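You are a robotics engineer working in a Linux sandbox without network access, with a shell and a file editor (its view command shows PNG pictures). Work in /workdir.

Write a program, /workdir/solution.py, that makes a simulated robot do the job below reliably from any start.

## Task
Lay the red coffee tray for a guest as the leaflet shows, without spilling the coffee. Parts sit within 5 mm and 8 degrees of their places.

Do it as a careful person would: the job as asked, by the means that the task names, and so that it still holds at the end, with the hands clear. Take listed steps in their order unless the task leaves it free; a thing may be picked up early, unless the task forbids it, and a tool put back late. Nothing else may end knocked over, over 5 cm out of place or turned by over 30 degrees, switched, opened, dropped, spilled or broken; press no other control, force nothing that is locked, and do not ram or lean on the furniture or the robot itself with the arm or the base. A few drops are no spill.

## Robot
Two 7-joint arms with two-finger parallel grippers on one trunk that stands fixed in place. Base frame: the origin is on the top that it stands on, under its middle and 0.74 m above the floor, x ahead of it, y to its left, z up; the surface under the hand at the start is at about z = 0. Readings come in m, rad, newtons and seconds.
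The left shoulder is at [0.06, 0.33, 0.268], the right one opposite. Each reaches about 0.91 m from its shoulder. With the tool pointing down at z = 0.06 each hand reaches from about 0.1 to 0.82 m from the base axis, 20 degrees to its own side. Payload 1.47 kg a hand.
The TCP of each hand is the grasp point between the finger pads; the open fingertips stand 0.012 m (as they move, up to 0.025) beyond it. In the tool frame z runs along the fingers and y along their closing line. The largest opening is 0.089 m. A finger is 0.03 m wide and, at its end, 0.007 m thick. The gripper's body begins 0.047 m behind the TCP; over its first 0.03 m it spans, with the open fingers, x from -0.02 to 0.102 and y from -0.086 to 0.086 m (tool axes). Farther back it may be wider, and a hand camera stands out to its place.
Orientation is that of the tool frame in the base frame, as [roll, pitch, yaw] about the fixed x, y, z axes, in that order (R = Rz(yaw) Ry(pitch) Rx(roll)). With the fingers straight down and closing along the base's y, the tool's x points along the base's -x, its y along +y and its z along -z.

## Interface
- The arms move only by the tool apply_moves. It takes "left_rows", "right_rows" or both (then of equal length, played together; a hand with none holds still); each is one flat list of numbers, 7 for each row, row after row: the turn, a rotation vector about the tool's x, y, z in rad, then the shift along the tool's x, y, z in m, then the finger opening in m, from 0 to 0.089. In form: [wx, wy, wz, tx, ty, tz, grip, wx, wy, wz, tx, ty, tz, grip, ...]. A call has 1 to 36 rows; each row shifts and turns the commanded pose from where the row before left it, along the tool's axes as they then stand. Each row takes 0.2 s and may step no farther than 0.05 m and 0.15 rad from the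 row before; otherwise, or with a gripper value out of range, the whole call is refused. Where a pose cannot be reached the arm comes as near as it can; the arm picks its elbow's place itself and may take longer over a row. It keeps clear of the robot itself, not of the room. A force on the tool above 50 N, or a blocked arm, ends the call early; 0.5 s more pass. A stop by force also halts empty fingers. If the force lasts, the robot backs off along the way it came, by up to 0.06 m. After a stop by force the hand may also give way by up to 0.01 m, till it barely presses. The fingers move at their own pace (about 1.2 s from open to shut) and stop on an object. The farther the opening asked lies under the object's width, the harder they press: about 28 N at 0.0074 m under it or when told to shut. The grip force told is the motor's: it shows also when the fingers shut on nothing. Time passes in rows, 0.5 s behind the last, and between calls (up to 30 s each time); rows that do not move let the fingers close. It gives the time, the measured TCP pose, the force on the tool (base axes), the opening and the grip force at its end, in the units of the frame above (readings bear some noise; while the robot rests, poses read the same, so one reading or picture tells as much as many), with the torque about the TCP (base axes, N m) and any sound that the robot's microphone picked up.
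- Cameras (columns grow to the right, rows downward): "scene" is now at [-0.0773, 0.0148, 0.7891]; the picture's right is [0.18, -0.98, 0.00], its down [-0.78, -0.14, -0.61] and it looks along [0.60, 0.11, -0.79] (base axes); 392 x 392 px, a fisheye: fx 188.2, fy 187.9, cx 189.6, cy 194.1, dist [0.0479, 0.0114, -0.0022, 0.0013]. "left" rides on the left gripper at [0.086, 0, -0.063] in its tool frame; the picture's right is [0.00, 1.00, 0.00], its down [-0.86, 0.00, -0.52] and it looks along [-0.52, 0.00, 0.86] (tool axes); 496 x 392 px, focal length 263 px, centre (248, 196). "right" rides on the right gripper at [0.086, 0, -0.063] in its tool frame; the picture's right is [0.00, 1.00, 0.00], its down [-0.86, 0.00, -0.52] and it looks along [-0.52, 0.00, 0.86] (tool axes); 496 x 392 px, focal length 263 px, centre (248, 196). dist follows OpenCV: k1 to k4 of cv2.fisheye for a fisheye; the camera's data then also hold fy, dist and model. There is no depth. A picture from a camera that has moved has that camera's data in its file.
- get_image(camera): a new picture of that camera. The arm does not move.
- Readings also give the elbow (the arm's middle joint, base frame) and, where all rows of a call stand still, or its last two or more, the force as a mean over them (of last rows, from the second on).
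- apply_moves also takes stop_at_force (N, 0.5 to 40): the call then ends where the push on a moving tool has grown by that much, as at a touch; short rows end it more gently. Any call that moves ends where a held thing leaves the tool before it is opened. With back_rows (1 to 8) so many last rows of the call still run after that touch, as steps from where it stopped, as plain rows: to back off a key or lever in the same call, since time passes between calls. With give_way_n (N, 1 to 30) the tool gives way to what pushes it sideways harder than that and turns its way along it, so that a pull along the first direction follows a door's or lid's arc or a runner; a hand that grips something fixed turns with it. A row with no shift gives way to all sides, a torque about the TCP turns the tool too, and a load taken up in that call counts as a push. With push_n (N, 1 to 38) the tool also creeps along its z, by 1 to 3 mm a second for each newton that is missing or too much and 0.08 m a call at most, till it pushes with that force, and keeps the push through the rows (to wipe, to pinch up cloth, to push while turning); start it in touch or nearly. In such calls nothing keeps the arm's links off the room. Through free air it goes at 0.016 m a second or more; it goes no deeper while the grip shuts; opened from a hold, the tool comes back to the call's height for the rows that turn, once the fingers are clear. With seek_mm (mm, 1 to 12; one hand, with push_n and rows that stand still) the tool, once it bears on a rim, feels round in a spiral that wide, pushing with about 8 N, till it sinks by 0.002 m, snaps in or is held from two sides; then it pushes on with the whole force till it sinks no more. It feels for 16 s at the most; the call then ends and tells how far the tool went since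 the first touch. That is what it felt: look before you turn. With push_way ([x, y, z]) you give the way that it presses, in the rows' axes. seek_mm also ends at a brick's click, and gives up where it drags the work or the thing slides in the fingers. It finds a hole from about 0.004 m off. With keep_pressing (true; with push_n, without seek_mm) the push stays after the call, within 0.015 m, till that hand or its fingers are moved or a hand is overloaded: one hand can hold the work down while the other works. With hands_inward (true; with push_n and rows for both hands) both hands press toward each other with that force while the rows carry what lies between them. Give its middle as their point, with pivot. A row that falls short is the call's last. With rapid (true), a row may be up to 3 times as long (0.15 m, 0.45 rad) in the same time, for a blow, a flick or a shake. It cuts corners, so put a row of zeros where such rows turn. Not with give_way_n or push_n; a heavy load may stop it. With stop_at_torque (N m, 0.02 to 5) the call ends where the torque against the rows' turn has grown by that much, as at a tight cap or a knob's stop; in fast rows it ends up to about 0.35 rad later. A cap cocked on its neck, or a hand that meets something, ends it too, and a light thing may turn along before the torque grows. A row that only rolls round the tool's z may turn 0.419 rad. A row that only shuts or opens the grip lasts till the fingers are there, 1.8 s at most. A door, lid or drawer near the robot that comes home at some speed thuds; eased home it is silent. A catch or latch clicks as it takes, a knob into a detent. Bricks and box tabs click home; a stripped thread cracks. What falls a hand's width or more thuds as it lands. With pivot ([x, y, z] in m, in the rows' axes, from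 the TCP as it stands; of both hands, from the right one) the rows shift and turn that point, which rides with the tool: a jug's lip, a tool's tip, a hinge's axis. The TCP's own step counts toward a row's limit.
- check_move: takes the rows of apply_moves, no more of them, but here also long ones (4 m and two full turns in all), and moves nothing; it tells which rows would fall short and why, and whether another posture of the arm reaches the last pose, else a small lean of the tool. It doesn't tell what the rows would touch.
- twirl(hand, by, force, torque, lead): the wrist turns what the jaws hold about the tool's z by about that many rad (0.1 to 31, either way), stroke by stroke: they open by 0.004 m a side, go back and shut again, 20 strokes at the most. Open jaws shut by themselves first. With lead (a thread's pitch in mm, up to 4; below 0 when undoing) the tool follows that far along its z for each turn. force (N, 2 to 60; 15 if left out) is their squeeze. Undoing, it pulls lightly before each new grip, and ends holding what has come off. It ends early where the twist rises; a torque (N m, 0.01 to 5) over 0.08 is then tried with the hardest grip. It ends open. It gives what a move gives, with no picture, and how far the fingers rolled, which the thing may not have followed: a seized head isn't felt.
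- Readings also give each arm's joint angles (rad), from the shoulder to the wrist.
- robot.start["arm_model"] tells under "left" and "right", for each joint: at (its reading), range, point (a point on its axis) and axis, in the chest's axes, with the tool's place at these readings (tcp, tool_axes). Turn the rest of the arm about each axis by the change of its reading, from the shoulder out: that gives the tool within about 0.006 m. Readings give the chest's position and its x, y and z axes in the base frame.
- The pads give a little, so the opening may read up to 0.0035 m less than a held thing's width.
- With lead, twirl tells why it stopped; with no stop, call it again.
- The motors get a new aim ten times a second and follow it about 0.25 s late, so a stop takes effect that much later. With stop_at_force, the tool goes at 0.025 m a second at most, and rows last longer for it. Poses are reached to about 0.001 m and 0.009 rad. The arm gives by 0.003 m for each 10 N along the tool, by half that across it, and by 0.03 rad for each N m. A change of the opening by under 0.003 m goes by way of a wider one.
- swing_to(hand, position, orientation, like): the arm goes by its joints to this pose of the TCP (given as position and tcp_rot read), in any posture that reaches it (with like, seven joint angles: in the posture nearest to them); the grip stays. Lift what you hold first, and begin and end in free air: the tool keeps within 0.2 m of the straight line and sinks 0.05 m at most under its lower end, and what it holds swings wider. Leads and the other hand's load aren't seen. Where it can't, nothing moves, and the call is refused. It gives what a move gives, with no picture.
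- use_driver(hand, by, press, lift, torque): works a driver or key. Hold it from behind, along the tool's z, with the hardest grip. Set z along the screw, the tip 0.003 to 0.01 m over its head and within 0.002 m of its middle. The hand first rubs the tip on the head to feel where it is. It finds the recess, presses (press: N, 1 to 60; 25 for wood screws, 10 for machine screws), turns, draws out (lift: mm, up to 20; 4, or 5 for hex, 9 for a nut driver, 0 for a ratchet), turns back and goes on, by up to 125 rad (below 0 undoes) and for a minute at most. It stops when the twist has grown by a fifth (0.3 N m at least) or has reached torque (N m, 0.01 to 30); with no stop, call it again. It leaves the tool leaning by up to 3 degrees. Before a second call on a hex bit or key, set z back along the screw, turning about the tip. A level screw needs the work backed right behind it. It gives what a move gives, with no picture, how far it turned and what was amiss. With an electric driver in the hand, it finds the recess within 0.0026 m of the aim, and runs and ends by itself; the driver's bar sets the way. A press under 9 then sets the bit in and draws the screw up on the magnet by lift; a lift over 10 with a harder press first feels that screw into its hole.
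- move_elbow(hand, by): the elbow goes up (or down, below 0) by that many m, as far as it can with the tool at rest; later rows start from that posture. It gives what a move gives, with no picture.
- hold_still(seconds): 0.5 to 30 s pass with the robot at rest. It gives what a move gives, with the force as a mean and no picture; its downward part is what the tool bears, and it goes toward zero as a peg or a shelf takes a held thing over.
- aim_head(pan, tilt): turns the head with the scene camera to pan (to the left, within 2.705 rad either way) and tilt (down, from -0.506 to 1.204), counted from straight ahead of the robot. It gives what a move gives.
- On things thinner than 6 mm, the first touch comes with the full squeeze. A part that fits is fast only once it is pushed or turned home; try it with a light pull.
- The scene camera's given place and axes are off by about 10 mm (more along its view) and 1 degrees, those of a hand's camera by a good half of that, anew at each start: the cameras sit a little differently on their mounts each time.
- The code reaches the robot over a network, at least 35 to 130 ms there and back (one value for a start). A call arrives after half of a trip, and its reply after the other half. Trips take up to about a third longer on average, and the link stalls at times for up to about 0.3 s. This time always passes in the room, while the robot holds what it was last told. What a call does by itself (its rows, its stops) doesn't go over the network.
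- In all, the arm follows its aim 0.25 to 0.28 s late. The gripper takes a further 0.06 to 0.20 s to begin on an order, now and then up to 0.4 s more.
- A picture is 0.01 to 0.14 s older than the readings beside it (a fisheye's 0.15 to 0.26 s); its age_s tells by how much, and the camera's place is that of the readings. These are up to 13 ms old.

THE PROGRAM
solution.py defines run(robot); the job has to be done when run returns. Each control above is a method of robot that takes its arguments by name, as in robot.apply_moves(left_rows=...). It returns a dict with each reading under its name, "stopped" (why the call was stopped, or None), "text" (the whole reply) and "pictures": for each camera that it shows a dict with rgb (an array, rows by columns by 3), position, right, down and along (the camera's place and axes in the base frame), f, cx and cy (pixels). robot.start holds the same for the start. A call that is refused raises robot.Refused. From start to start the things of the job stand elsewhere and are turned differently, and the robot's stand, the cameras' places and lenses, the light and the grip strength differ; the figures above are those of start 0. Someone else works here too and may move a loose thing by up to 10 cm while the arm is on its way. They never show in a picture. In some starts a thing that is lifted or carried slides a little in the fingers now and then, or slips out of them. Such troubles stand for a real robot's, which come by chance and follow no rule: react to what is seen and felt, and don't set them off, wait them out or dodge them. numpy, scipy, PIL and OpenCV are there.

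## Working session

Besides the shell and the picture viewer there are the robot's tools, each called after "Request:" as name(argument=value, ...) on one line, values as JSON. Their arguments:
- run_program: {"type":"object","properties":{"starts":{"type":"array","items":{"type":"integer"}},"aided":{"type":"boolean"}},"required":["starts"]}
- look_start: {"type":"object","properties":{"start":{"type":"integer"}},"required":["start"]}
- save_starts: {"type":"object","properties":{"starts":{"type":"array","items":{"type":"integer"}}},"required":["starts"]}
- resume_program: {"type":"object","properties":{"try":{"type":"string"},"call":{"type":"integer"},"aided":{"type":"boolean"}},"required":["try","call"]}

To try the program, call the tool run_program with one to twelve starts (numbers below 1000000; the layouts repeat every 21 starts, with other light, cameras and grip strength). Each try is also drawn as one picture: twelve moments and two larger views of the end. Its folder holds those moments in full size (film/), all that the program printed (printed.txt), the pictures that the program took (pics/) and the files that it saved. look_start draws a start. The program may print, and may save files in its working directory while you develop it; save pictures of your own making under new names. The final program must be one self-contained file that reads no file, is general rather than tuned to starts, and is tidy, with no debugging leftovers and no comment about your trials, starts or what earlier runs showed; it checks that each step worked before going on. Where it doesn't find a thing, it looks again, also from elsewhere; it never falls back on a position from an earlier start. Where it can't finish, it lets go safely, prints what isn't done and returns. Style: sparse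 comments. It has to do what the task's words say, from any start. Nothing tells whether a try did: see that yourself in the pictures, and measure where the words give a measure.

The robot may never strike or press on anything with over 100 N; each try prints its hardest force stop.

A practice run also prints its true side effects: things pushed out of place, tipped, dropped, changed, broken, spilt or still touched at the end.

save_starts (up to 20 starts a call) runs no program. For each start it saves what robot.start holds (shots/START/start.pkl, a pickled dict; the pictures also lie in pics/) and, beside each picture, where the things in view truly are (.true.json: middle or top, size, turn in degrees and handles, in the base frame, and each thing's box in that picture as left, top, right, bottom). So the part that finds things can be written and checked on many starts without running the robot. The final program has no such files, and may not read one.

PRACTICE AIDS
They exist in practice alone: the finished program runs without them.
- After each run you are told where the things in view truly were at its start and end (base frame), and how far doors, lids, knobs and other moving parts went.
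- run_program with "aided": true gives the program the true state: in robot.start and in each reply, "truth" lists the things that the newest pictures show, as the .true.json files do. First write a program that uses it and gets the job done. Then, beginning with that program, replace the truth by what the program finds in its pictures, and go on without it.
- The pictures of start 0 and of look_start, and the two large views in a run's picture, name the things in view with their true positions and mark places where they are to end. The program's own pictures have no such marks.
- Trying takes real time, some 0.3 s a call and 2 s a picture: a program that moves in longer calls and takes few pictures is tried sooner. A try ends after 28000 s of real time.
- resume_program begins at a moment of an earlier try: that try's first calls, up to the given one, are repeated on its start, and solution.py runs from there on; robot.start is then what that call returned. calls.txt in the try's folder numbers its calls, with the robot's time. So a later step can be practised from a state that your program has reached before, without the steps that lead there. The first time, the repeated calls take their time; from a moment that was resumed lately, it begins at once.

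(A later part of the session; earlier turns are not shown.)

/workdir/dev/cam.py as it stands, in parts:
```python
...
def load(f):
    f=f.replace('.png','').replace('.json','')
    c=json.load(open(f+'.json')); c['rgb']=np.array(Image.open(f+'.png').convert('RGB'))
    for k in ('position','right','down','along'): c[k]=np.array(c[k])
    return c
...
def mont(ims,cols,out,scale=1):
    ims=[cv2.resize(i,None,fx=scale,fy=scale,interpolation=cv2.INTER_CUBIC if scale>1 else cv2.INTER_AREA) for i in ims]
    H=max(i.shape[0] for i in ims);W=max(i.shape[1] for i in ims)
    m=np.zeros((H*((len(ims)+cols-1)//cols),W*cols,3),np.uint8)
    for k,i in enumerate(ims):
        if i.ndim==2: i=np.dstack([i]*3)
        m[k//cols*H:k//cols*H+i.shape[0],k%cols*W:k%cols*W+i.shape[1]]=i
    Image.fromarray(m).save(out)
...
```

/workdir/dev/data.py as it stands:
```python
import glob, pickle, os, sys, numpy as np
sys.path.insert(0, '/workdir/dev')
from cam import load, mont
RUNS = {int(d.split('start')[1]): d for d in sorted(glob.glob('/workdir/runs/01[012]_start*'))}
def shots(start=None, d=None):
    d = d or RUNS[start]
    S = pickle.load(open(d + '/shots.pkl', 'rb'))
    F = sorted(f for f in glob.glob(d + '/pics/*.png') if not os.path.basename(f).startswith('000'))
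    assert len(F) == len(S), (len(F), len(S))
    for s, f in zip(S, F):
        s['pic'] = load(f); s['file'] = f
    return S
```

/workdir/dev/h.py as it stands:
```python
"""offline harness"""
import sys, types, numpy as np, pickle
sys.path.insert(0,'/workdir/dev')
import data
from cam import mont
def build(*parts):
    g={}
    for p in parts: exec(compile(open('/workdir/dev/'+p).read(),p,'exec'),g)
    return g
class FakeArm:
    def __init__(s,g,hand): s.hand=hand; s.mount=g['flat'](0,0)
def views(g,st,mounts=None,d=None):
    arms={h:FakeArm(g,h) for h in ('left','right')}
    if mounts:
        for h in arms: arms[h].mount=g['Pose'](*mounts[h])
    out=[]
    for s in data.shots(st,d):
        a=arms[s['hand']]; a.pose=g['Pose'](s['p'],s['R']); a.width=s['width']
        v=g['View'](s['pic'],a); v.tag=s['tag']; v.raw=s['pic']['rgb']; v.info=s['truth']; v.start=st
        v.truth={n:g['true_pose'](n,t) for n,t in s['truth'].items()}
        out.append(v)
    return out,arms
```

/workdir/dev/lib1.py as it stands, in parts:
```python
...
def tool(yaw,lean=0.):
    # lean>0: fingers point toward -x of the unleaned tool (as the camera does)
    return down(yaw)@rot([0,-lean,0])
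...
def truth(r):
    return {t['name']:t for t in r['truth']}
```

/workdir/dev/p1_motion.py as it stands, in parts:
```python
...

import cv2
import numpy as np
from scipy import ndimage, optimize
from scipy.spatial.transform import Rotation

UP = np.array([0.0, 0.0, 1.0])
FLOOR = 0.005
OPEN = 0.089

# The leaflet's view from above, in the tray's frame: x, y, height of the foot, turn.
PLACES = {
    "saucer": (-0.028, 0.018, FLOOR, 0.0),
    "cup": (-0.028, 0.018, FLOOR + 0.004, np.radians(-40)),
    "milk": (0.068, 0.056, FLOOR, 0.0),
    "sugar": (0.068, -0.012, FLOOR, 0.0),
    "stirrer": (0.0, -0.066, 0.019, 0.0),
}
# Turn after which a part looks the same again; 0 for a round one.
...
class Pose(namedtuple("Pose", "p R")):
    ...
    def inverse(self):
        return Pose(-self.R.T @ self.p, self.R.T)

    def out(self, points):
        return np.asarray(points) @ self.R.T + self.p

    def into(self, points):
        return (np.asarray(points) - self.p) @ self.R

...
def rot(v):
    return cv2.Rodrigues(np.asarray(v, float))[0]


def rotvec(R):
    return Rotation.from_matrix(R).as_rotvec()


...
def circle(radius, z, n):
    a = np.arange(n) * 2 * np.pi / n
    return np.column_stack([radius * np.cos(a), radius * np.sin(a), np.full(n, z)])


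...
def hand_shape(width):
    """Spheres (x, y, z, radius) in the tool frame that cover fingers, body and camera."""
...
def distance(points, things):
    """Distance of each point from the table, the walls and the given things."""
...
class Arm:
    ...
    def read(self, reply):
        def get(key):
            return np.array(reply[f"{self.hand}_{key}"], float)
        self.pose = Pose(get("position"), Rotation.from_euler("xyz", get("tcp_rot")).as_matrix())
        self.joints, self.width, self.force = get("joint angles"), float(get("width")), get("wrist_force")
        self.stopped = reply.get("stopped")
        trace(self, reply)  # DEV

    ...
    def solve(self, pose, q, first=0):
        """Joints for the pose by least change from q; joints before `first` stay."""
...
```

```bash
cd /workdir; cat > dev/v0.py <<'EOF'


# ---------------------------------------------------------------- pictures

class View:
    """A hand camera's picture, with its colours set so that the table is grey and about 1."""

    def __init__(self, picture, arm):
        self.arm, self.tool = arm, arm.pose
        self.f, self.centre = picture["f"], np.array([picture["cx"], picture["cy"]]) - 0.5
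        rgb = cv2.GaussianBlur(np.asarray(picture["rgb"], np.float32), (0, 0), 0.6) + 2
        dull = rgb[(rgb.max(2) < 1.5 * rgb.min(2)) & (rgb.min(2) > 35)]
        self.rgb = rgb / (np.median(dull, 0) if len(dull) else np.float32(100))
        self.free = np.zeros(rgb.shape[:2], np.uint8)
        self.free[3:-30, 3:-3] = 1
        shape = hand_shape(arm.width)[:, :3]
        for side in (1, -1):
            finger = shape[(shape[:, 1] * side > 0) & (shape[:, 2] > -0.045)]
            hull = cv2.convexHull(self.pixels(self.tool.out(finger)).astype(np.int32))
            cv2.fillConvexPoly(self.free, hull, 0)
            cv2.polylines(self.free, [hull], True, 0, 5)

    @property
    def eye(self):
        return self.tool @ self.arm.mount

    def pixels(self, points):
        p = self.eye.into(points)
        return (self.centre + self.f * p[..., :2] / np.maximum(p[..., 2:], 0.01)).astype(np.float32)

    def colours(self, pixels):
        return cv2.remap(self.rgb, pixels.astype(np.float32), None, cv2.INTER_LINEAR, borderMode=cv2.BORDER_REPLICATE)

    def shows(self, pixels):
        return cv2.remap(self.free, pixels, None, cv2.INTER_NEAREST) > 0


class Wire:
    """A curve on a thing, drawn as a tube. Its outer (+1) or inner (-1) side, or both, show as an edge.

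    `colour` weighs the channels in which the tube exceeds what lies beside it; None stands for any change.
    `clear` is the contrast that counts as plain to see."""

    def __init__(self, points, radius, sides, colour, clear):
        self.points, self.radius, self.sides, self.clear = np.array(points, float), radius, sides, clear
        self.colour = None if colour is None else np.float32(colour)
        self.along = np.gradient(self.points, axis=0, edge_order=2)

    def contrast(self, view, at, across, radius, span):
        """At pixels `at`; across is a unit step there, radius and span are counted in such steps."""
        product = 1.0
        for side in self.sides:
            inner, outer = (view.colours(at + across * side * (radius + s)) for s in (-span, span))
            change = inner - outer
            product = product * (np.linalg.norm(change, axis=-1) if self.colour is None
                                 else np.maximum(change @ self.colour, 0))
        return product ** (1 / len(self.sides)) / self.clear

    def edges(self, view, pose, reach, others):
        """For each visible point: its place, the way across, a pixel's size, the offset to its edge, the contrast."""
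        points, eye = pose.out(self.points), view.eye
        rays = eye.p - points
        seen = view.shows(view.pixels(points)[None])[0]
        if others:
            probes = points + rays / np.linalg.norm(rays, axis=1)[:, None] * np.arange(0.006, 0.1, 0.006)[:, None, None]
            seen &= distance(probes.reshape(-1, 3), others).reshape(len(probes), -1).min(0) > 0.001
        if not seen.any():
            return np.empty((0, 9))
        points, across = points[seen], np.cross(self.along[seen] @ pose.R.T, rays[seen])
        across /= np.linalg.norm(across, axis=1)[:, None]
        size = eye.into(points)[:, 2:] / view.f
        at = view.pixels(points)
        step = (view.pixels(points + across * size) - at)[:, None]
        radius = np.maximum(self.radius / size, 0.9 * (len(self.sides) - 1))[..., None]
        offsets = np.arange(-2 * reach - 1, 2 * reach + 1.1, 0.5)
        c = self.contrast(view, at[:, None] + step * offsets[:, None], step, radius, 0.75)
        peak = (c[:, 1:-1] >= c[:, :-2]) & (c[:, 1:-1] > c[:, 2:])
        worth = peak * np.sqrt(c[:, 1:-1]) * np.exp(-0.5 * (offsets[1:-1] / reach) ** 2)
        i, k = np.arange(len(c)), worth.argmax(1) + 1
        a, b, d = c[i, k - 1], c[i, k], c[i, k + 1]
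        offset = offsets[k] + np.clip(0.25 * (a - d) / np.minimum(a - 2 * b + d, -1e-9), -0.25, 0.25)
        return np.column_stack([points, across, size, offset, b * peak[i, k - 1]])


def outline(half_x, half_y, corner, z, n):
    """A rounded rectangle, anticlockwise."""
    arc = circle(corner, z, 40)
    loop = np.vstack([arc[10 * k + np.arange(11) - 40] + [sx * (half_x - corner), sy * (half_y - corner), 0]
                      for k, (sx, sy) in enumerate(((1, 1), (-1, 1), (-1, -1), (1, -1)))])
    return spaced(np.vstack([loop, loop[:1]]), n + 1)[:-1]


def spaced(points, n):
    points = np.array(points, float)
    run = np.r_[0, np.cumsum(np.linalg.norm(np.diff(points, axis=0), axis=1))]
    return np.column_stack([np.interp(np.linspace(0, run[-1], n), run, column) for column in points.T])


def twist(pose, by):
    return Pose(pose.p + by[:3], rot(by[3:6]) @ pose.R)


def rows(view, wires, pose, reach, others):
    """What the view's edges ask of a small motion of the thing and of the camera: slopes, offsets, weights."""
    found = np.vstack([wire.edges(view, pose, reach, others) for wire in wires])
    points, across, size, offset, clear = found[:, :3], found[:, 3:6], found[:, 6:7], found[:, 7], found[:, 8]
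    slopes = np.hstack([across, np.cross(points - pose.p, across),
                        -across @ view.tool.R, -np.cross(points - view.eye.p, across) @ view.tool.R]) / size
    return slopes, offset, np.clip(2 * clear - 0.5, 0, 1)


def fit(wires, views, pose, leeway, others=None, reaches=(3, 2, 1.5, 1, 1, 1), arm=None):
    """Moves the pose onto the edges in the views, and the camera mount of `arm` too where one is given.

    Returns the pose and, for each view, the share of the points that it shows and that lie on an edge."""
    spread = np.r_[leeway, [0.005 if arm else 1e-9] * 3, [0.01 if arm else 1e-9] * 3] + 1e-9
    gone = np.zeros(12)
    for reach in reaches:
        found = [rows(view, wires, pose, reach, others) for view in views]
        slopes, offset, weight = (np.concatenate(column) for column in zip(*found))
        slopes, step = slopes * spread, np.zeros(12)
        for scale in (reach, reach / 2, reach / 2):
            trust = 0.5 * weight / (1 + ((offset - slopes @ step) / scale) ** 2)
            step = np.linalg.solve(slopes.T * trust @ slopes + np.eye(12), slopes.T * trust @ offset - gone)
        gone += step
        pose = twist(pose, (step * spread)[:6])
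        if arm:
            arm.mount = twist(arm.mount, (step * spread)[6:])
    total = sum(len(wire.points) for wire in wires)
    return pose, np.array([(len(o), (w * (abs(o) < 0.9)).sum()) for _, o, w in found]) / total
EOF
python3 - <<'EOF'
import re
s=open('/workdir/dev/h.py').read()
s=s.replace("def __init__(s,g,hand): s.hand=hand; s.mount=g['flat'](0,0)","def __init__(s,g,hand): s.hand=hand; s.mount=None")
s=s.replace("        v=g['View']","        if a.mount is None: a.mount=a.pose.inverse()@g['Pose'](s['pic']['position'],np.column_stack([s['pic'][k] for k in ('right','down','along')])); a.mount=g['Pose'](a.mount.p,g['rot'](g['rotvec'](a.mount.R))); a.given=a.mount\n        v=g['View']")
s+='''
import cv2
def draw(v,wires,pose,n=None,scale=3,edges=True,size=None,others=None):
    im=np.clip(v.rgb*110,0,255).astype(np.uint8)
    uv=np.vstack([v.pixels(pose.out(w.points)) for w in wires]); c=np.round((uv.min(0)+uv.max(0))/2)
    n=n or int(min((uv.max(0)-uv.min(0)).max()+30,480))//2*2+1
    if size: scale=size/n
    im=cv2.resize(cv2.getRectSubPix(im,(n,n),(float(c[0]),float(c[1]))),None,fx=scale,fy=scale,interpolation=cv2.INTER_CUBIC)
    def to(p): return (int(((p[0]-c[0]+n/2)*scale-.5)*16),int(((p[1]-c[1]+n/2)*scale-.5)*16))
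    for w in wires:
        E=w.edges(v,pose,1,others)
        for e in E:
            for side in (w.sides if len(w.sides)==1 else (0,)):
                p=v.pixels(e[:3]+e[3:6]*side*w.radius)
                cv2.circle(im,to(p),20,(0,255,0) if abs(e[7])<0.9 and e[8]>0.5 else (255,0,255),-1,cv2.LINE_AA,4)
    return im
'''
open('/workdir/dev/h.py','w').write(s)
EOF
cat > /tmp/c.py <<'EOF'
import sys,time; sys.path.insert(0,'dev')
from h import *
g=build('p1_motion.py','p0_dev.py','v0.py'); globals().update(g)
GOLD=(0,1,-1)
W=[Wire(circle(0.0371,0.009,48)+[-0.028,0.018,0],0.0018,(1,-1),GOLD,0.15),Wire(circle(0.02,0.009,28)+[0.068,0.056,0],0.0015,(1,-1),GOLD,0.15),Wire(circle(0.02,0.009,28)+[0.068,-0.012,0],0.0015,(1,-1),GOLD,0.15)]
O=[Wire(outline(0.096,0.086,0.011,0.007,100),0.004,(1,),(0.5,-1,0),0.15)]
ims=[];M={}
for st in range(20):
    V,arms=views(g,st); out=[]
    for h in arms:
        U=[v for v in V if v.arm.hand==h and v.tag=='calib']
        t=U[0].truth['tray']; t0=time.time()
        p,s=fit(W,U,t,[.01,.01,0,0,0,.05],reaches=(8,6,4,3,2,1.5,1,1,1),arm=arms[h])
        d=t.inverse()@p; m=arms[h].mount; g0=arms[h].given
        res=np.concatenate([rows(v,W,p,1,None)[1] for v in U])
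        out.append(f"{h[0]}{len(U)} {(d.p[:2]*1000).round(1)} {np.degrees(d.yaw):5.2f} sup {(s[:,1]/s[:,0]).round(2)} mad {np.median(abs(res)):.2f} m{((m.p-g0.p)*1000).round(1)} {np.degrees(rotvec(m.R@g0.R.T)).round(2)}")
        if st in (5,14) : ims+=[draw(v,W+O,p,size=480) for v in U]
    print(st,*out)
    M[st]={h:tuple(arms[h].mount) for h in arms}
pickle.dump(M,open('dev/mounts.pkl','wb'))
mont(ims,4,'dev/v.png',1)
EOF
python3 /tmp/c.py
```

```text
0 l4 [ 0.6 -0.7] -0.21 sup [0.8  0.99 0.95 0.77] mad 0.31 m[ 0.4 -1.5 -4.7] [-0.41 -0.07 -0.09] r4 [ 0.5 -0.6]  0.06 sup [1.   1.   1.   0.85] mad 0.28 m[ 2.9 -4.   3.3] [0.39 0.01 0.18]
1 l4 [0.5 0.4]  0.23 sup [0.84 0.96 1.   0.82] mad 0.29 m[ 1.8 -2.1 -3.2] [-0.54  0.06 -0.01] r4 [0.5 0.2]  0.97 sup [0.89 0.95 0.94 0.79] mad 0.34 m[1.4 6.2 8.2] [0.2  0.61 0.37]
2 l4 [-0.4 -0.2]  0.87 sup [0.99 0.97 0.72 0.96] mad 0.23 m[-1.9 -7.2 -4.1] [ 0.04 -0.22  0.13] r4 [-0.2  0. ]  0.27 sup [0.82 0.95 0.81 0.91] mad 0.29 m[-6.6 -1.8  3.6] [ 0.   -0.61  0.03]
3 l4 [0.3 0.1]  0.56 sup [0.89 0.98 1.   0.86] mad 0.28 m[ 0.6  4.5 -5.5] [ 0.18 -0.56  0.27] r4 [0.1 0.1]  0.38 sup [0.88 0.95 1.   0.75] mad 0.28 m[ 3.9 -0.5 -4.2] [ 0.05 -0.25  0.29]
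4 l4 [0.1 0.5]  0.23 sup [1.   0.9  0.82 0.94] mad 0.36 m[-1.8 -4.  -4.7] [0.14 0.2  0.2 ] r4 [0.4 0.3] -0.35 sup [1.   0.85 0.96 0.92] mad 0.23 m[-1.9  2.2 -4.5] [0.46 0.07 0.03]
5 l4 [ 0.4 -0.1]  0.37 sup [1.   0.91 0.99 0.94] mad 0.28 m[-0.8 -1.5  5.1] [-0.38 -0.59 -0.19] r4 [ 0.5 -0.3]  0.11 sup [1.   0.72 0.95 0.98] mad 0.32 m[-3.9  1.1  8.8] [ 0.54 -0.28  0.3 ]
6 l4 [ 0.3 -0.2]  0.14 sup [1.   1.   0.87 0.91] mad 0.20 m[-3.5 -7.9  3.7] [ 0.2   0.27 -0.  ] r4 [ 0.2 -0.1] -0.58 sup [0.92 0.91 1.   1.  ] mad 0.24 m[-4.  -2.  12.9] [-0.2  -0.48 -0.26]
7 l4 [-0.8 -0.3]  0.70 sup [0.96 0.96 0.94 1.  ] mad 0.22 m[ 2.5  0.8 -9.7] [-0.26  0.74  0.06] r4 [-0.6 -0.2] -0.32 sup [0.95 0.94 0.97 0.98] mad 0.20 m[-1.5 -0.6 -8.5] [-0.67  0.2  -0.39]
8 l4 [0.3 0. ] -0.14 sup [1.   0.96 0.74 0.91] mad 0.25 m[-6.1  6.1  8.1] [0.18 0.07 0.17] r4 [0.4 0.1] -0.13 sup [0.86 0.91 0.96 0.9 ] mad 0.27 m[-0.5  6.4 -5.6] [0.51 0.35 0.21]
9 l4 [-0.1  0.1] -0.32 sup [0.79 0.98 0.96 0.82] mad 0.32 m[ 9.7  0.6 -8.5] [-0.1  -0.49  0.13] r4 [-0.4  0.1] -0.29 sup [1.   1.   1.   0.84] mad 0.27 m[3.5 2.6 0.3] [ 0.38 -0.52  0.06]
10 l4 [ 0.1 -0.5]  0.82 sup [1.   0.76 0.98 0.87] mad 0.28 m[ 5.4 -4.9 -2.4] [-0.28  0.2  -0.03] r4 [-0.2 -0.7]  0.28 sup [1.   0.78 0.94 0.98] mad 0.27 m[-0.7 -0.2 14.8] [-0.19 -0.31  0.26]
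11 l4 [-0.2  0.3] -0.31 sup [0.73 0.92 0.97 0.85] mad 0.26 m[  1.4  -2.5 -12.1] [-0.11 -0.04  0.06] r4 [-0.  0.] -0.50 sup [0.97 0.96 0.95 0.72] mad 0.27 m[2.8 1.1 1.8] [ 0.06 -0.3   0.2 ]
12 l4 [ 0.3 -0.4] -0.45 sup [1.   0.98 0.94 0.91] mad 0.21 m[-3.7  3.3  9.2] [0.12 0.03 0.22] r4 [ 0.5 -0.2] -0.33 sup [0.92 1.   0.98 0.8 ] mad 0.27 m[-2.1 -0.   1.9] [ 0.26 -0.25 -0.15]
13 l4 [0.3 0.2]  0.23 sup [1.   1.   0.99 0.79] mad 0.23 m[ 3.4 -3.2  3.2] [-0.31  0.34 -0.17] r4 [0.5 0.3]  0.14 sup [0.77 1.   0.99 0.92] mad 0.29 m[-1.2  2.7 -0.4] [ 0.28 -0.04  0.07]
14 l4 [-0.1  0. ] -0.11 sup [1.   1.   1.   0.72] mad 0.22 m[  7.4   4.2 -18.5] [-0.14 -0.69  0.01] r4 [-0.   0.4] -0.16 sup [1.   1.   0.96 0.86] mad 0.21 m[ 6.4 -5.5 -5. ] [ 0.5   0.06 -0.02]
15 l4 [ 0.4 -0.2] -0.14 sup [0.9  0.98 0.95 0.73] mad 0.27 m[-4.4 -0.   5.8] [-0.01 -0.16  0.14] r4 [0.2 0.1] -0.28 sup [0.93 1.   1.   0.84] mad 0.27 m[-1.8  1.7 -1.3] [0.36 0.27 0.07]
16 l4 [ 0.2 -0.4]  0.25 sup [0.84 0.95 0.88 0.65] mad 0.31 m[1.6 1.5 0. ] [0.43 0.26 0.32] r4 [-0.2  0.1]  0.43 sup [0.92 1.   1.   0.71] mad 0.24 m[ 6.6  3.4 -5. ] [0.19 0.22 0.06]
17 l4 [0.3 0.2]  0.07 sup [0.99 0.99 0.96 0.8 ] mad 0.21 m[-1.4  1.6 -4.8] [0.45 0.47 0.14] r4 [0.3 0.6]  0.35 sup [0.87 0.98 0.98 0.98] mad 0.25 m[ 2.   0.2 -1.9] [-0.27 -0.51 -0.04]
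18 l4 [-0.5  0. ]  0.09 sup [0.95 1.   1.   0.77] mad 0.26 m[ 1.1 -0.1  2.2] [-0.38 -0.03  0.04] r4 [-0.4  0.1] -0.06 sup [0.93 1.   0.99 0.83] mad 0.24 m[-4.4 -5.4 -4.8] [ 0.14 -0.48 -0.08]
19 l4 [ 0.2 -0.3] -0.15 sup [1.   0.98 0.92 0.99] mad 0.23 m[-2.4  3.4  3.7] [-0.43 -0.04 -0.42] r4 [ 0.4 -0. ]  0.03 sup [0.89 0.99 1.   0.98] mad 0.26 m[-3.9 -2.1  4. ] [ 0.09 -0.03  0.03]
```

View /workdir/dev/v.png

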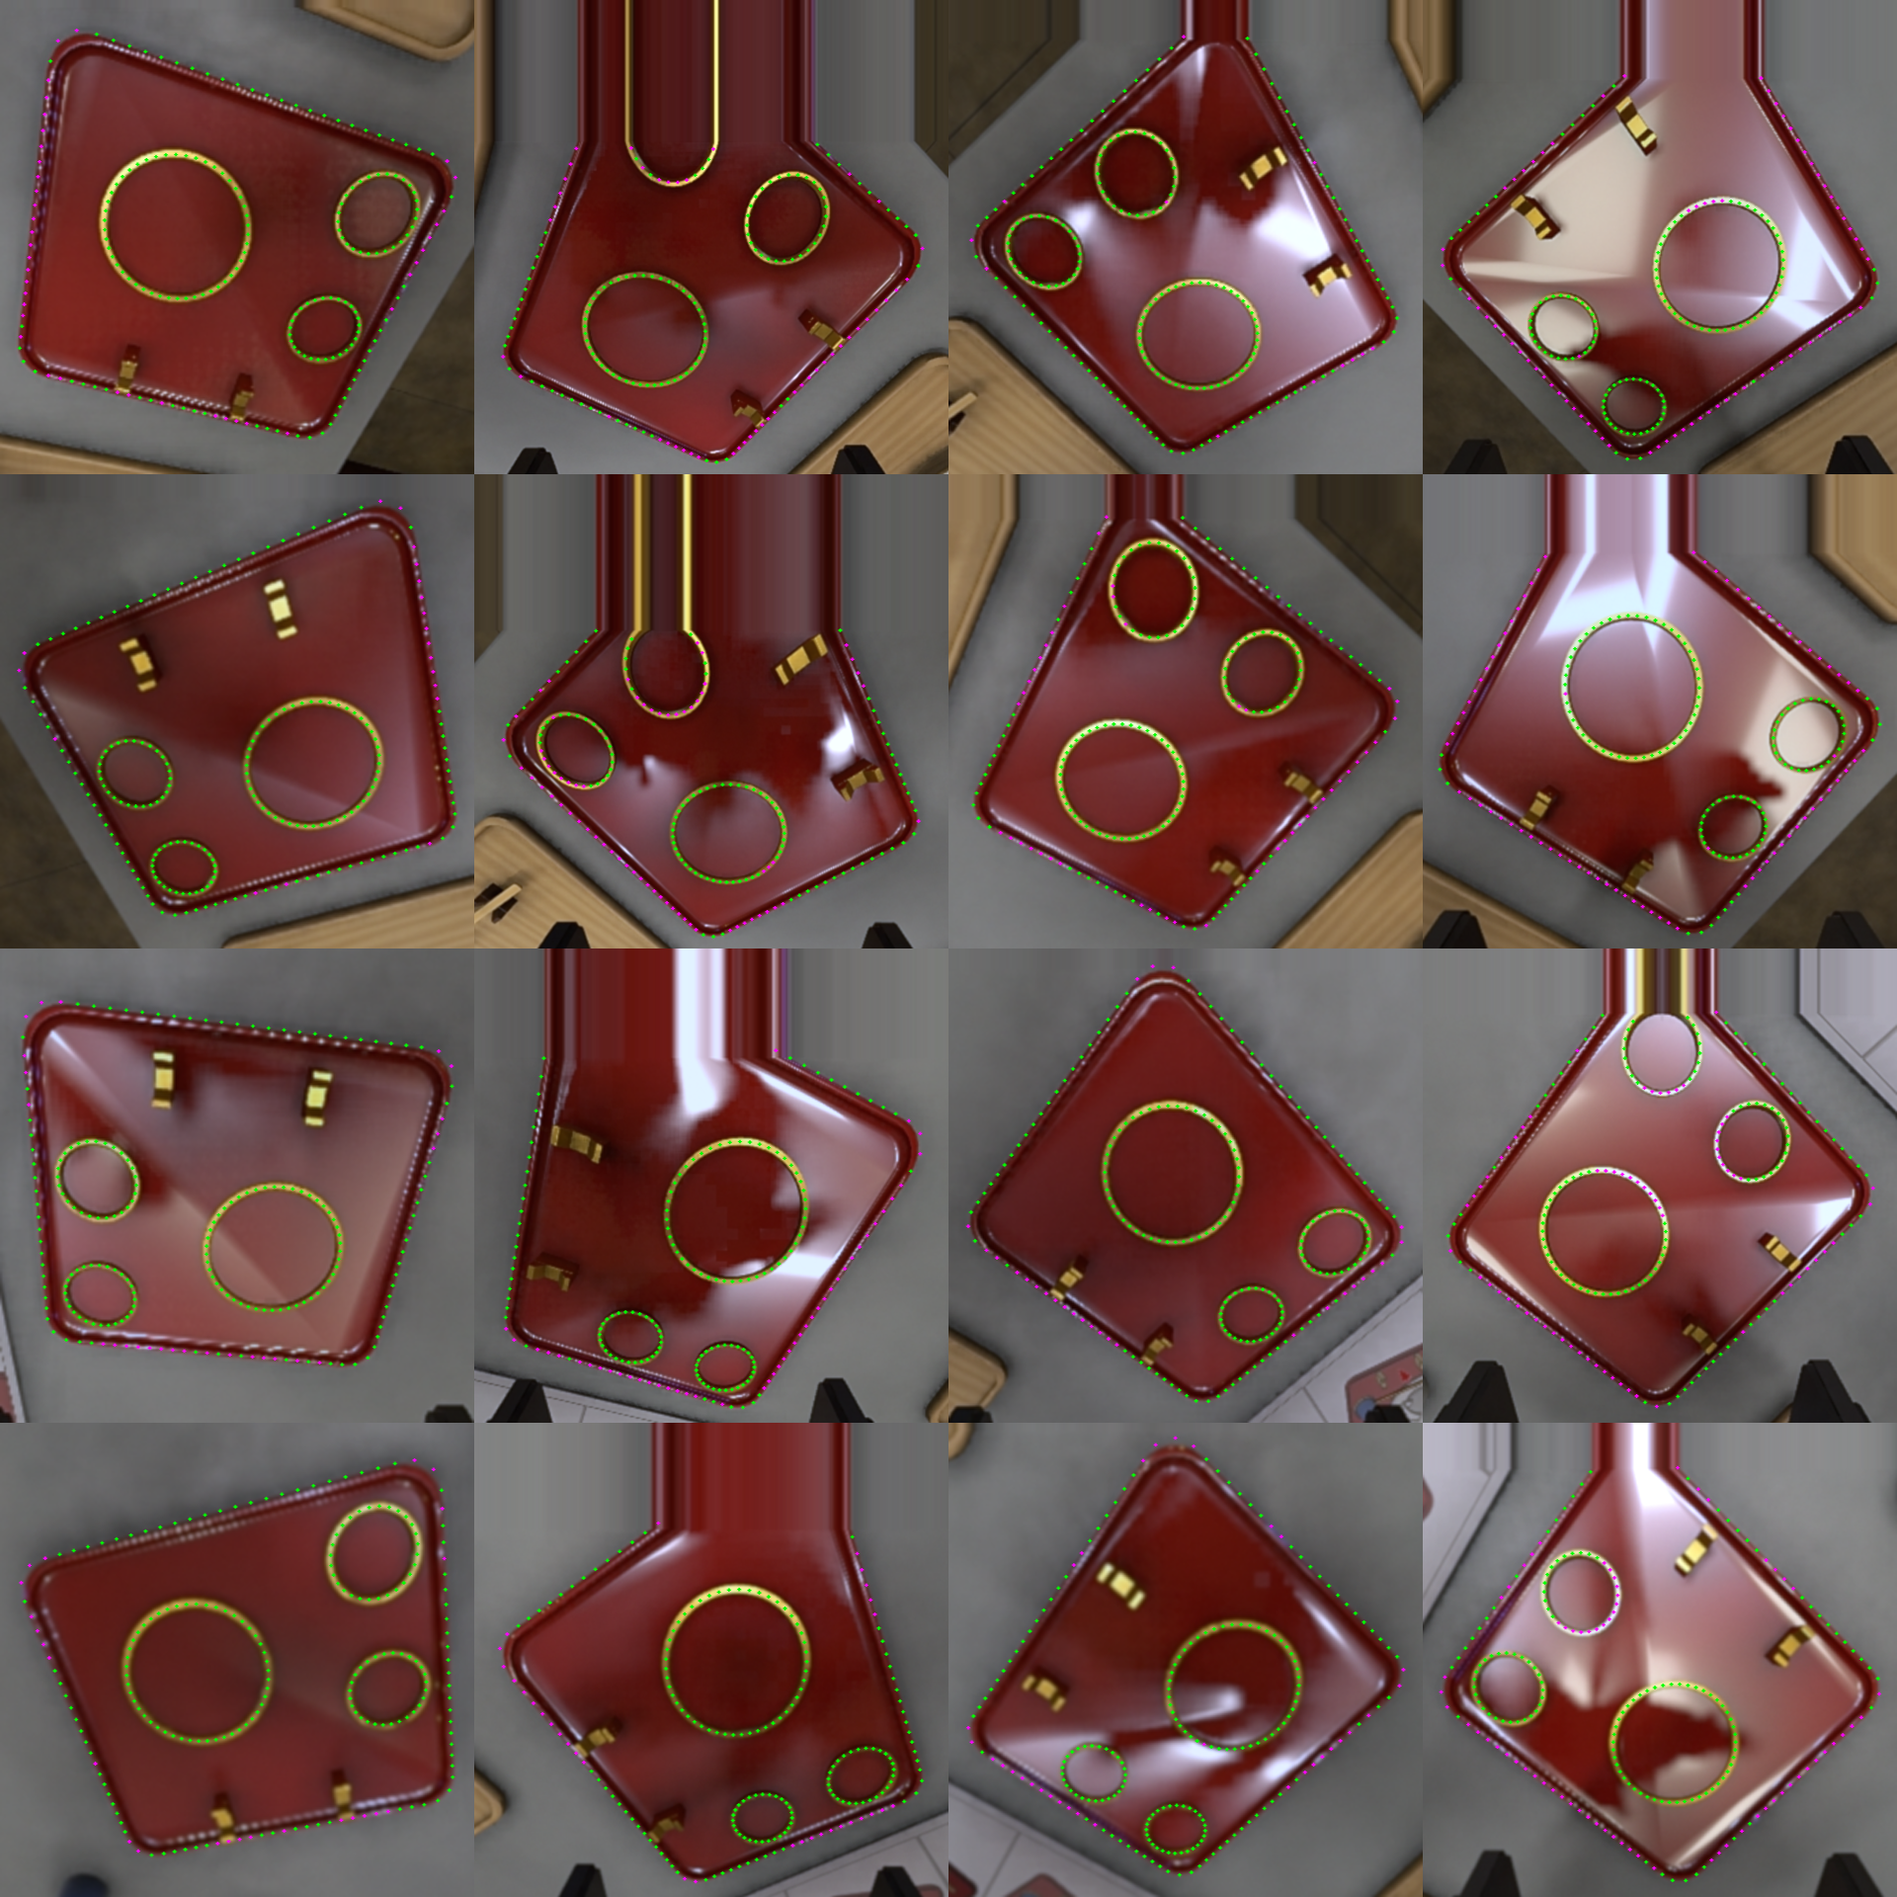

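```bash
cd /workdir; cat > /tmp/c.py <<'EOF'
import sys,time; sys.path.insert(0,'dev')
from h import *
g=build('p1_motion.py','p0_dev.py','v0.py'); globals().update(g)
GOLD=(0,1,-1)
C=[[-0.028,0.018,0],[0.068,0.056,0],[0.068,-0.012,0]]
W=[Wire(circle(0.0371,0.009,48)+C[0],0.0018,(1,-1),GOLD,0.15),Wire(circle(0.02,0.009,28)+C[1],0.0015,(1,-1),GOLD,0.15),Wire(circle(0.02,0.009,28)+C[2],0.0015,(1,-1),GOLD,0.15)]
O=[Wire(outline(0.096,0.086,0.013,0.009,100),0.0035,(1,),(0.5,-1,0),0.15)]
M=pickle.load(open('dev/mounts.pkl','rb'))
R=[]
for st in range(20):
    V,arms=views(g,st,M[st])
    for h in arms:
        U=[v for v in V if v.arm.hand==h and v.tag in('calib','survey','leaflet')]
        p,s=fit(W,U,U[-2].truth['tray'],[.01,.01,0,0,0,.05],reaches=(3,2,1.5,1,1,1),arm=arms[h])
        J=[];o=[];w=[]
        for v in U:
            for k,wire in enumerate(W+O):
                E=wire.edges(v,p,1.5,None)
                if not len(E): continue
                sl,of,we=rows(v,[wire],p,1.5,None)
                pts,ac,size=E[:,:3],E[:,3:6],E[:,6:7]
                c=v.eye.into(pts); xy=c[:,:2]/c[:,2:]; n=ac@v.eye.R; n2=(n[:,:2]-xy*n[:,2:]); n2n=n2/np.maximum((n2**2).sum(1,keepdims=True),1e-9)
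                r2=(xy**2).sum(1)
                lens=np.column_stack([(n2n*xy).sum(1)*v.f,(n2n*xy).sum(1)*r2*v.f,n2n])
                loc=p.into(pts); acl=ac@p.R
                G=np.zeros((len(E),12))
                if k<3:
                    rad=(loc-C[k])*[1,1,0]; rad/=np.linalg.norm(rad,axis=1)[:,None]
                    G[:,min(k,1)]=(rad*acl).sum(1); G[:,2]=acl[:,2]
                    if k: G[:,1+2*k:3+2*k]=acl[:,:2]
                else:
                    G[:,7]=acl[:,0]*np.sign(loc[:,0]); G[:,8]=acl[:,1]*np.sign(loc[:,1]); G[:,9]=acl[:,2]; G[:,10]=1
                    G[:,11]=(abs(loc[:,0])>0.088)*(abs(loc[:,1])>0.078)
                J.append(np.hstack([sl[:,[0,1,5]],sl[:,6:],lens,G/size])); o.append(of); w.append(we)
        R.append((st,h,np.vstack(J),np.concatenate(o),np.concatenate(w)))
pickle.dump(R,open('/tmp/R.pkl','wb'))
EOF
python3 /tmp/c.py; cat > /tmp/d.py <<'EOF'
import pickle,numpy as np
np.set_printoptions(precision=3,suppress=True,linewidth=200)
R=pickle.load(open('/tmp/R.pkl','rb'))
def run(lens,shared,show=False):
    loc=list(range(9))+[9+k for k in lens]; sh=[13+k for k in range(12)]+[9+k for k in shared]
    G=np.zeros(len(sh)); X=[np.zeros(len(loc)) for _ in R]
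    for it in range(6):
        A=np.eye(len(sh))*1e-3;b=np.zeros(len(sh));keep=[];res=[]
        for (st,h,J,o,w),x in zip(R,X):
            r=o-J[:,loc]@x-J[:,sh]@G; res.append(r[w>0.9]); t=w/(1+(r/0.5)**2)
            L,S=J[:,loc],J[:,sh]; iL=np.linalg.inv(L.T*t@L+1e-6*np.eye(len(loc))); LS=L.T*t@S; Lo=L.T*t@o
            A+=S.T*t@S-LS.T@iL@LS; b+=S.T*t@o-LS.T@iL@Lo; keep.append((iL,LS,Lo))
        G=np.linalg.solve(A,b); X=[iL@(Lo-LS@G) for iL,LS,Lo in keep]
    print(lens,shared,'mad',np.median(abs(np.concatenate(res))).round(3),'geom mm',G[:12]*1000,G[12:])
    if show:
        for (st,h,*_),x,r in list(zip(R,X,res))[:24]: print(st,h,x[3:6]*1000,x[9:],np.median(abs(r)).round(2))
run([],[]); run([0],[]); run([0,1],[],True); run([0,1,2,3],[]); run([],[0,1])
EOF
python3 /tmp/d.py
```

```text
[] [] mad 0.266 geom mm [ 0.133  0.089 -0.383  0.101  0.081  0.072 -0.046 -2.997 -2.976 -1.44   3.686 -0.25 ] []
[0] [] mad 0.256 geom mm [ 0.148  0.103 -0.626  0.137  0.11   0.102 -0.052 -3.004 -2.986 -1.639  3.716 -0.238] []
[0, 1] [] mad 0.253 geom mm [ 0.139  0.103 -0.604  0.126  0.1    0.091 -0.05  -2.983 -2.974 -1.649  3.705 -0.231] []
0 left [ 0.037 -0.009  0.394] [ 0.002 -0.003] 0.25
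0 right [ 0.996 -0.116  0.624] [-0.002  0.001] 0.27
1 left [-0.21  -0.286  1.592] [-0.003 -0.005] 0.28
1 right [-0.007 -0.273  0.271] [-0.001  0.001] 0.31
2 left [-0.062 -0.321  1.348] [-0.004 -0.001] 0.21
2 right [-0.581  0.458  1.775] [-0.005 -0.004] 0.23
3 left [ 0.236 -0.203  2.416] [-0.006 -0.005] 0.3
3 right [0.305 0.375 1.56 ] [-0.004 -0.003] 0.27
4 left [-0.319 -0.499  0.566] [-0.002 -0.001] 0.29
4 right [0.42  0.007 0.72 ] [-0.001 -0.   ] 0.27
5 left [-0.004  0.386  0.873] [-0.001 -0.002] 0.23
5 right [ 0.173 -0.039  1.168] [-0.004 -0.001] 0.28
6 left [ 0.109 -0.137  0.872] [-0.002 -0.002] 0.21
6 right [0.293 0.044 0.93 ] [-0.001 -0.003] 0.26
7 left [-0.877 -0.656  3.19 ] [-0.014  0.002] 0.2
7 right [0.291 0.352 0.696] [-0.    -0.004] 0.24
8 left [-0.236 -0.231  0.678] [-0.003 -0.001] 0.23
8 right [-0.293 -0.009  2.006] [-0.007  0.002] 0.26
9 left [0.618 0.033 1.507] [-0.001 -0.005] 0.27
9 right [0.598 0.046 0.554] [-0.001  0.   ] 0.24
10 left [ 0.462 -0.208  2.351] [-0.005 -0.003] 0.29
10 right [ 0.32  -0.211  0.384] [-0.001  0.001] 0.28
11 left [-0.548  0.063  2.51 ] [-0.01   0.001] 0.29
11 right [0.346 0.325 1.206] [-0.003 -0.002] 0.25
[0, 1, 2, 3] [] mad 0.249 geom mm [ 0.139  0.103 -0.631  0.114  0.099  0.091 -0.045 -2.956 -2.961 -1.781  3.708 -0.245] []
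[] [0, 1] mad 0.259 geom mm [ 0.135  0.1   -0.561  0.115  0.092  0.075 -0.051 -2.98  -2.96  -1.607  3.684 -0.238] [-0.004 -0.001]
```

```bash
cd /workdir; cat > /tmp/c.py <<'EOF'
import sys,time; sys.path.insert(0,'dev')
from h import *
g=build('p1_motion.py','p0_dev.py','v0.py'); globals().update(g)
GOLD=(0,1,-1)
C=[[-0.028,0.018,0],[0.068,0.056,0],[0.068,-0.012,0]]
W=[Wire(circle(0.0372,0.0086,48)+C[0],0.0018,(1,-1),GOLD,0.15),Wire(circle(0.0201,0.0086,28)+C[1],0.0015,(1,-1),GOLD,0.15),Wire(circle(0.0201,0.0086,28)+C[2],0.0015,(1,-1),GOLD,0.15)]
O=[Wire(outline(0.093,0.083,0.011,0.0075,100),0.0072,(1,),(0.5,-1,0),0.15)]
M=pickle.load(open('dev/mounts.pkl','rb')); T={}
acc={}
def add(key,v,pose,half,plane,res):
    a=np.arange(-half,half+res/2,res); A,B=np.meshgrid(a,-a)
    P=pose.out(plane(A,B)); uv=v.pixels(P); m=v.shows(uv)[...,None]
    s=acc.setdefault(key,[0,1e-6]); s[0]=s[0]+v.colours(uv)*m; s[1]=s[1]+m
for st in range(20):
    V,arms=views(g,st,M[st]); out=[]
    for h in arms:
        U=[v for v in V if v.arm.hand==h and v.tag in('calib','survey','leaflet')]
        t=U[-2].truth['tray']
        p,s=fit(W+O,U,t,[.01,.01,0,0,0,.05],reaches=(3,2,1.5,1,1,1),arm=arms[h]); d=t.inverse()@p
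        out.append(f"{h[0]} {(d.p[:2]*1000).round(2)} {np.degrees(d.yaw):5.2f}")
    M[st]={h:tuple(arms[h].mount) for h in arms}; print(st,*out)
    for v in V:
        n,*t=v.tag.split()
        if t and t[0] in('hover','check') or n=='survey':
            for name in (['milk','sugar','cup','stirrer'] if n=='survey' else [n]):
                if name not in v.truth: continue
                p=v.truth[name]; e=p.into(v.eye.p)
                if np.linalg.norm(e)>0.33: continue
                if name=='milk':
                    for z in (0.0475,): add(('milk',z),v,p,0.024,lambda A,B:np.dstack([A,B,A*0+z]),0.0001)
                if name=='sugar': add(('sugar',),v,p,0.024,lambda A,B:np.dstack([A,B,A*0+0.0335]),0.0001)
                if name=='cup':
                    add(('cup',),v,p,0.08,lambda A,B:np.dstack([A,B,A*0+0.067]),0.08/240)
                    if abs(e[1])<0.04 and e[0]>0: add(('handle top',),v,p,0.024,lambda A,B:np.dstack([A+0.055,B,A*0+0.055]),0.0001)
                if name=='stirrer' and n!='survey': add(('stirrer',t[0]),v,p,0.08,lambda A,B:np.dstack([A,B,A*0+0.002]),0.08/240)
        if 'cup' in v.truth and not v.tag.startswith('cup h'):
            p=v.truth['cup']; e=p.into(v.eye.p)
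            if abs(e[1])>0.9*abs(e[2]-0.04) and np.linalg.norm(e)<0.3 and e[0]>-0.03: add(('handle side',),v,p,0.04,lambda A,B:np.dstack([A+0.04,A*0,B+0.04]),0.04/240)
        if n=='saucer' and t[0] in('top','check'): add(('saucer',),v,v.truth['saucer'],0.08,lambda A,B:np.dstack([A,B,A*0+0.007]),0.08/240)
pickle.dump(M,open('dev/mounts.pkl','wb'))
ims=[]
for k,(s,m) in sorted(acc.items(),key=lambda kv:str(kv[0])):
    im=s/m; im=np.clip(im/np.percentile(im,99.5)*255,0,255).astype(np.uint8).copy()
    for i in range(0,481,60): im[i,::8]=(0,255,0); im[::8,i]=(0,255,0)
    cv2.putText(im,str(k)+str(int(m.max())),(5,20),0,0.6,(255,255,0),2); ims.append(im)
mont(ims,4,'dev/v.png',1)
EOF
python3 /tmp/c.py
```

```text
0 l [ 0.35 -0.56]  0.10 r [ 0.42 -0.37]  0.19
1 l [0.29 0.48]  0.36 r [0.19 0.28]  0.14
2 l [-0.31 -0.28]  0.25 r [-0.12 -0.13]  0.12
3 l [0.07 0.18]  0.23 r [-0.06  0.33]  0.04
4 l [0.1 0.3]  0.22 r [0.31 0.24]  0.22
5 l [ 0.27 -0.22] -0.12 r [ 0.3 -0.2]  0.08
6 l [ 0.39 -0.18]  0.10 r [ 0.17 -0.2 ]  0.20
7 l [-0.64 -0.22]  0.30 r [-0.6  -0.28]  0.11
8 l [ 0.32 -0.07]  0.27 r [ 0.29 -0.05]  0.07
9 l [-0.45  0.29] -0.45 r [-0.39  0.28] -0.23
10 l [-0.04 -0.6 ]  0.44 r [-0.25 -0.54]  0.43
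11 l [-0.4   0.41] -0.28 r [-0.15  0.23] -0.33
12 l [ 0.23 -0.18] -0.04 r [ 0.49 -0.13] -0.05
13 l [0.38 0.21]  0.52 r [0.55 0.16]  0.42
14 l [-0.12  0.22] -0.19 r [-0.04  0.36] -0.17
15 l [ 0.24 -0.07] -0.28 r [0.22 0.12] -0.42
16 l [-0.   -0.14]  0.40 r [-0.13  0.14]  0.23
17 l [0.32 0.33]  0.34 r [0.31 0.52]  0.27
18 l [-0.59  0.25] -0.09 r [-0.4   0.12]  0.03
19 l [ 0.32 -0.29] -0.28 r [ 0.34 -0.19] -0.21
```

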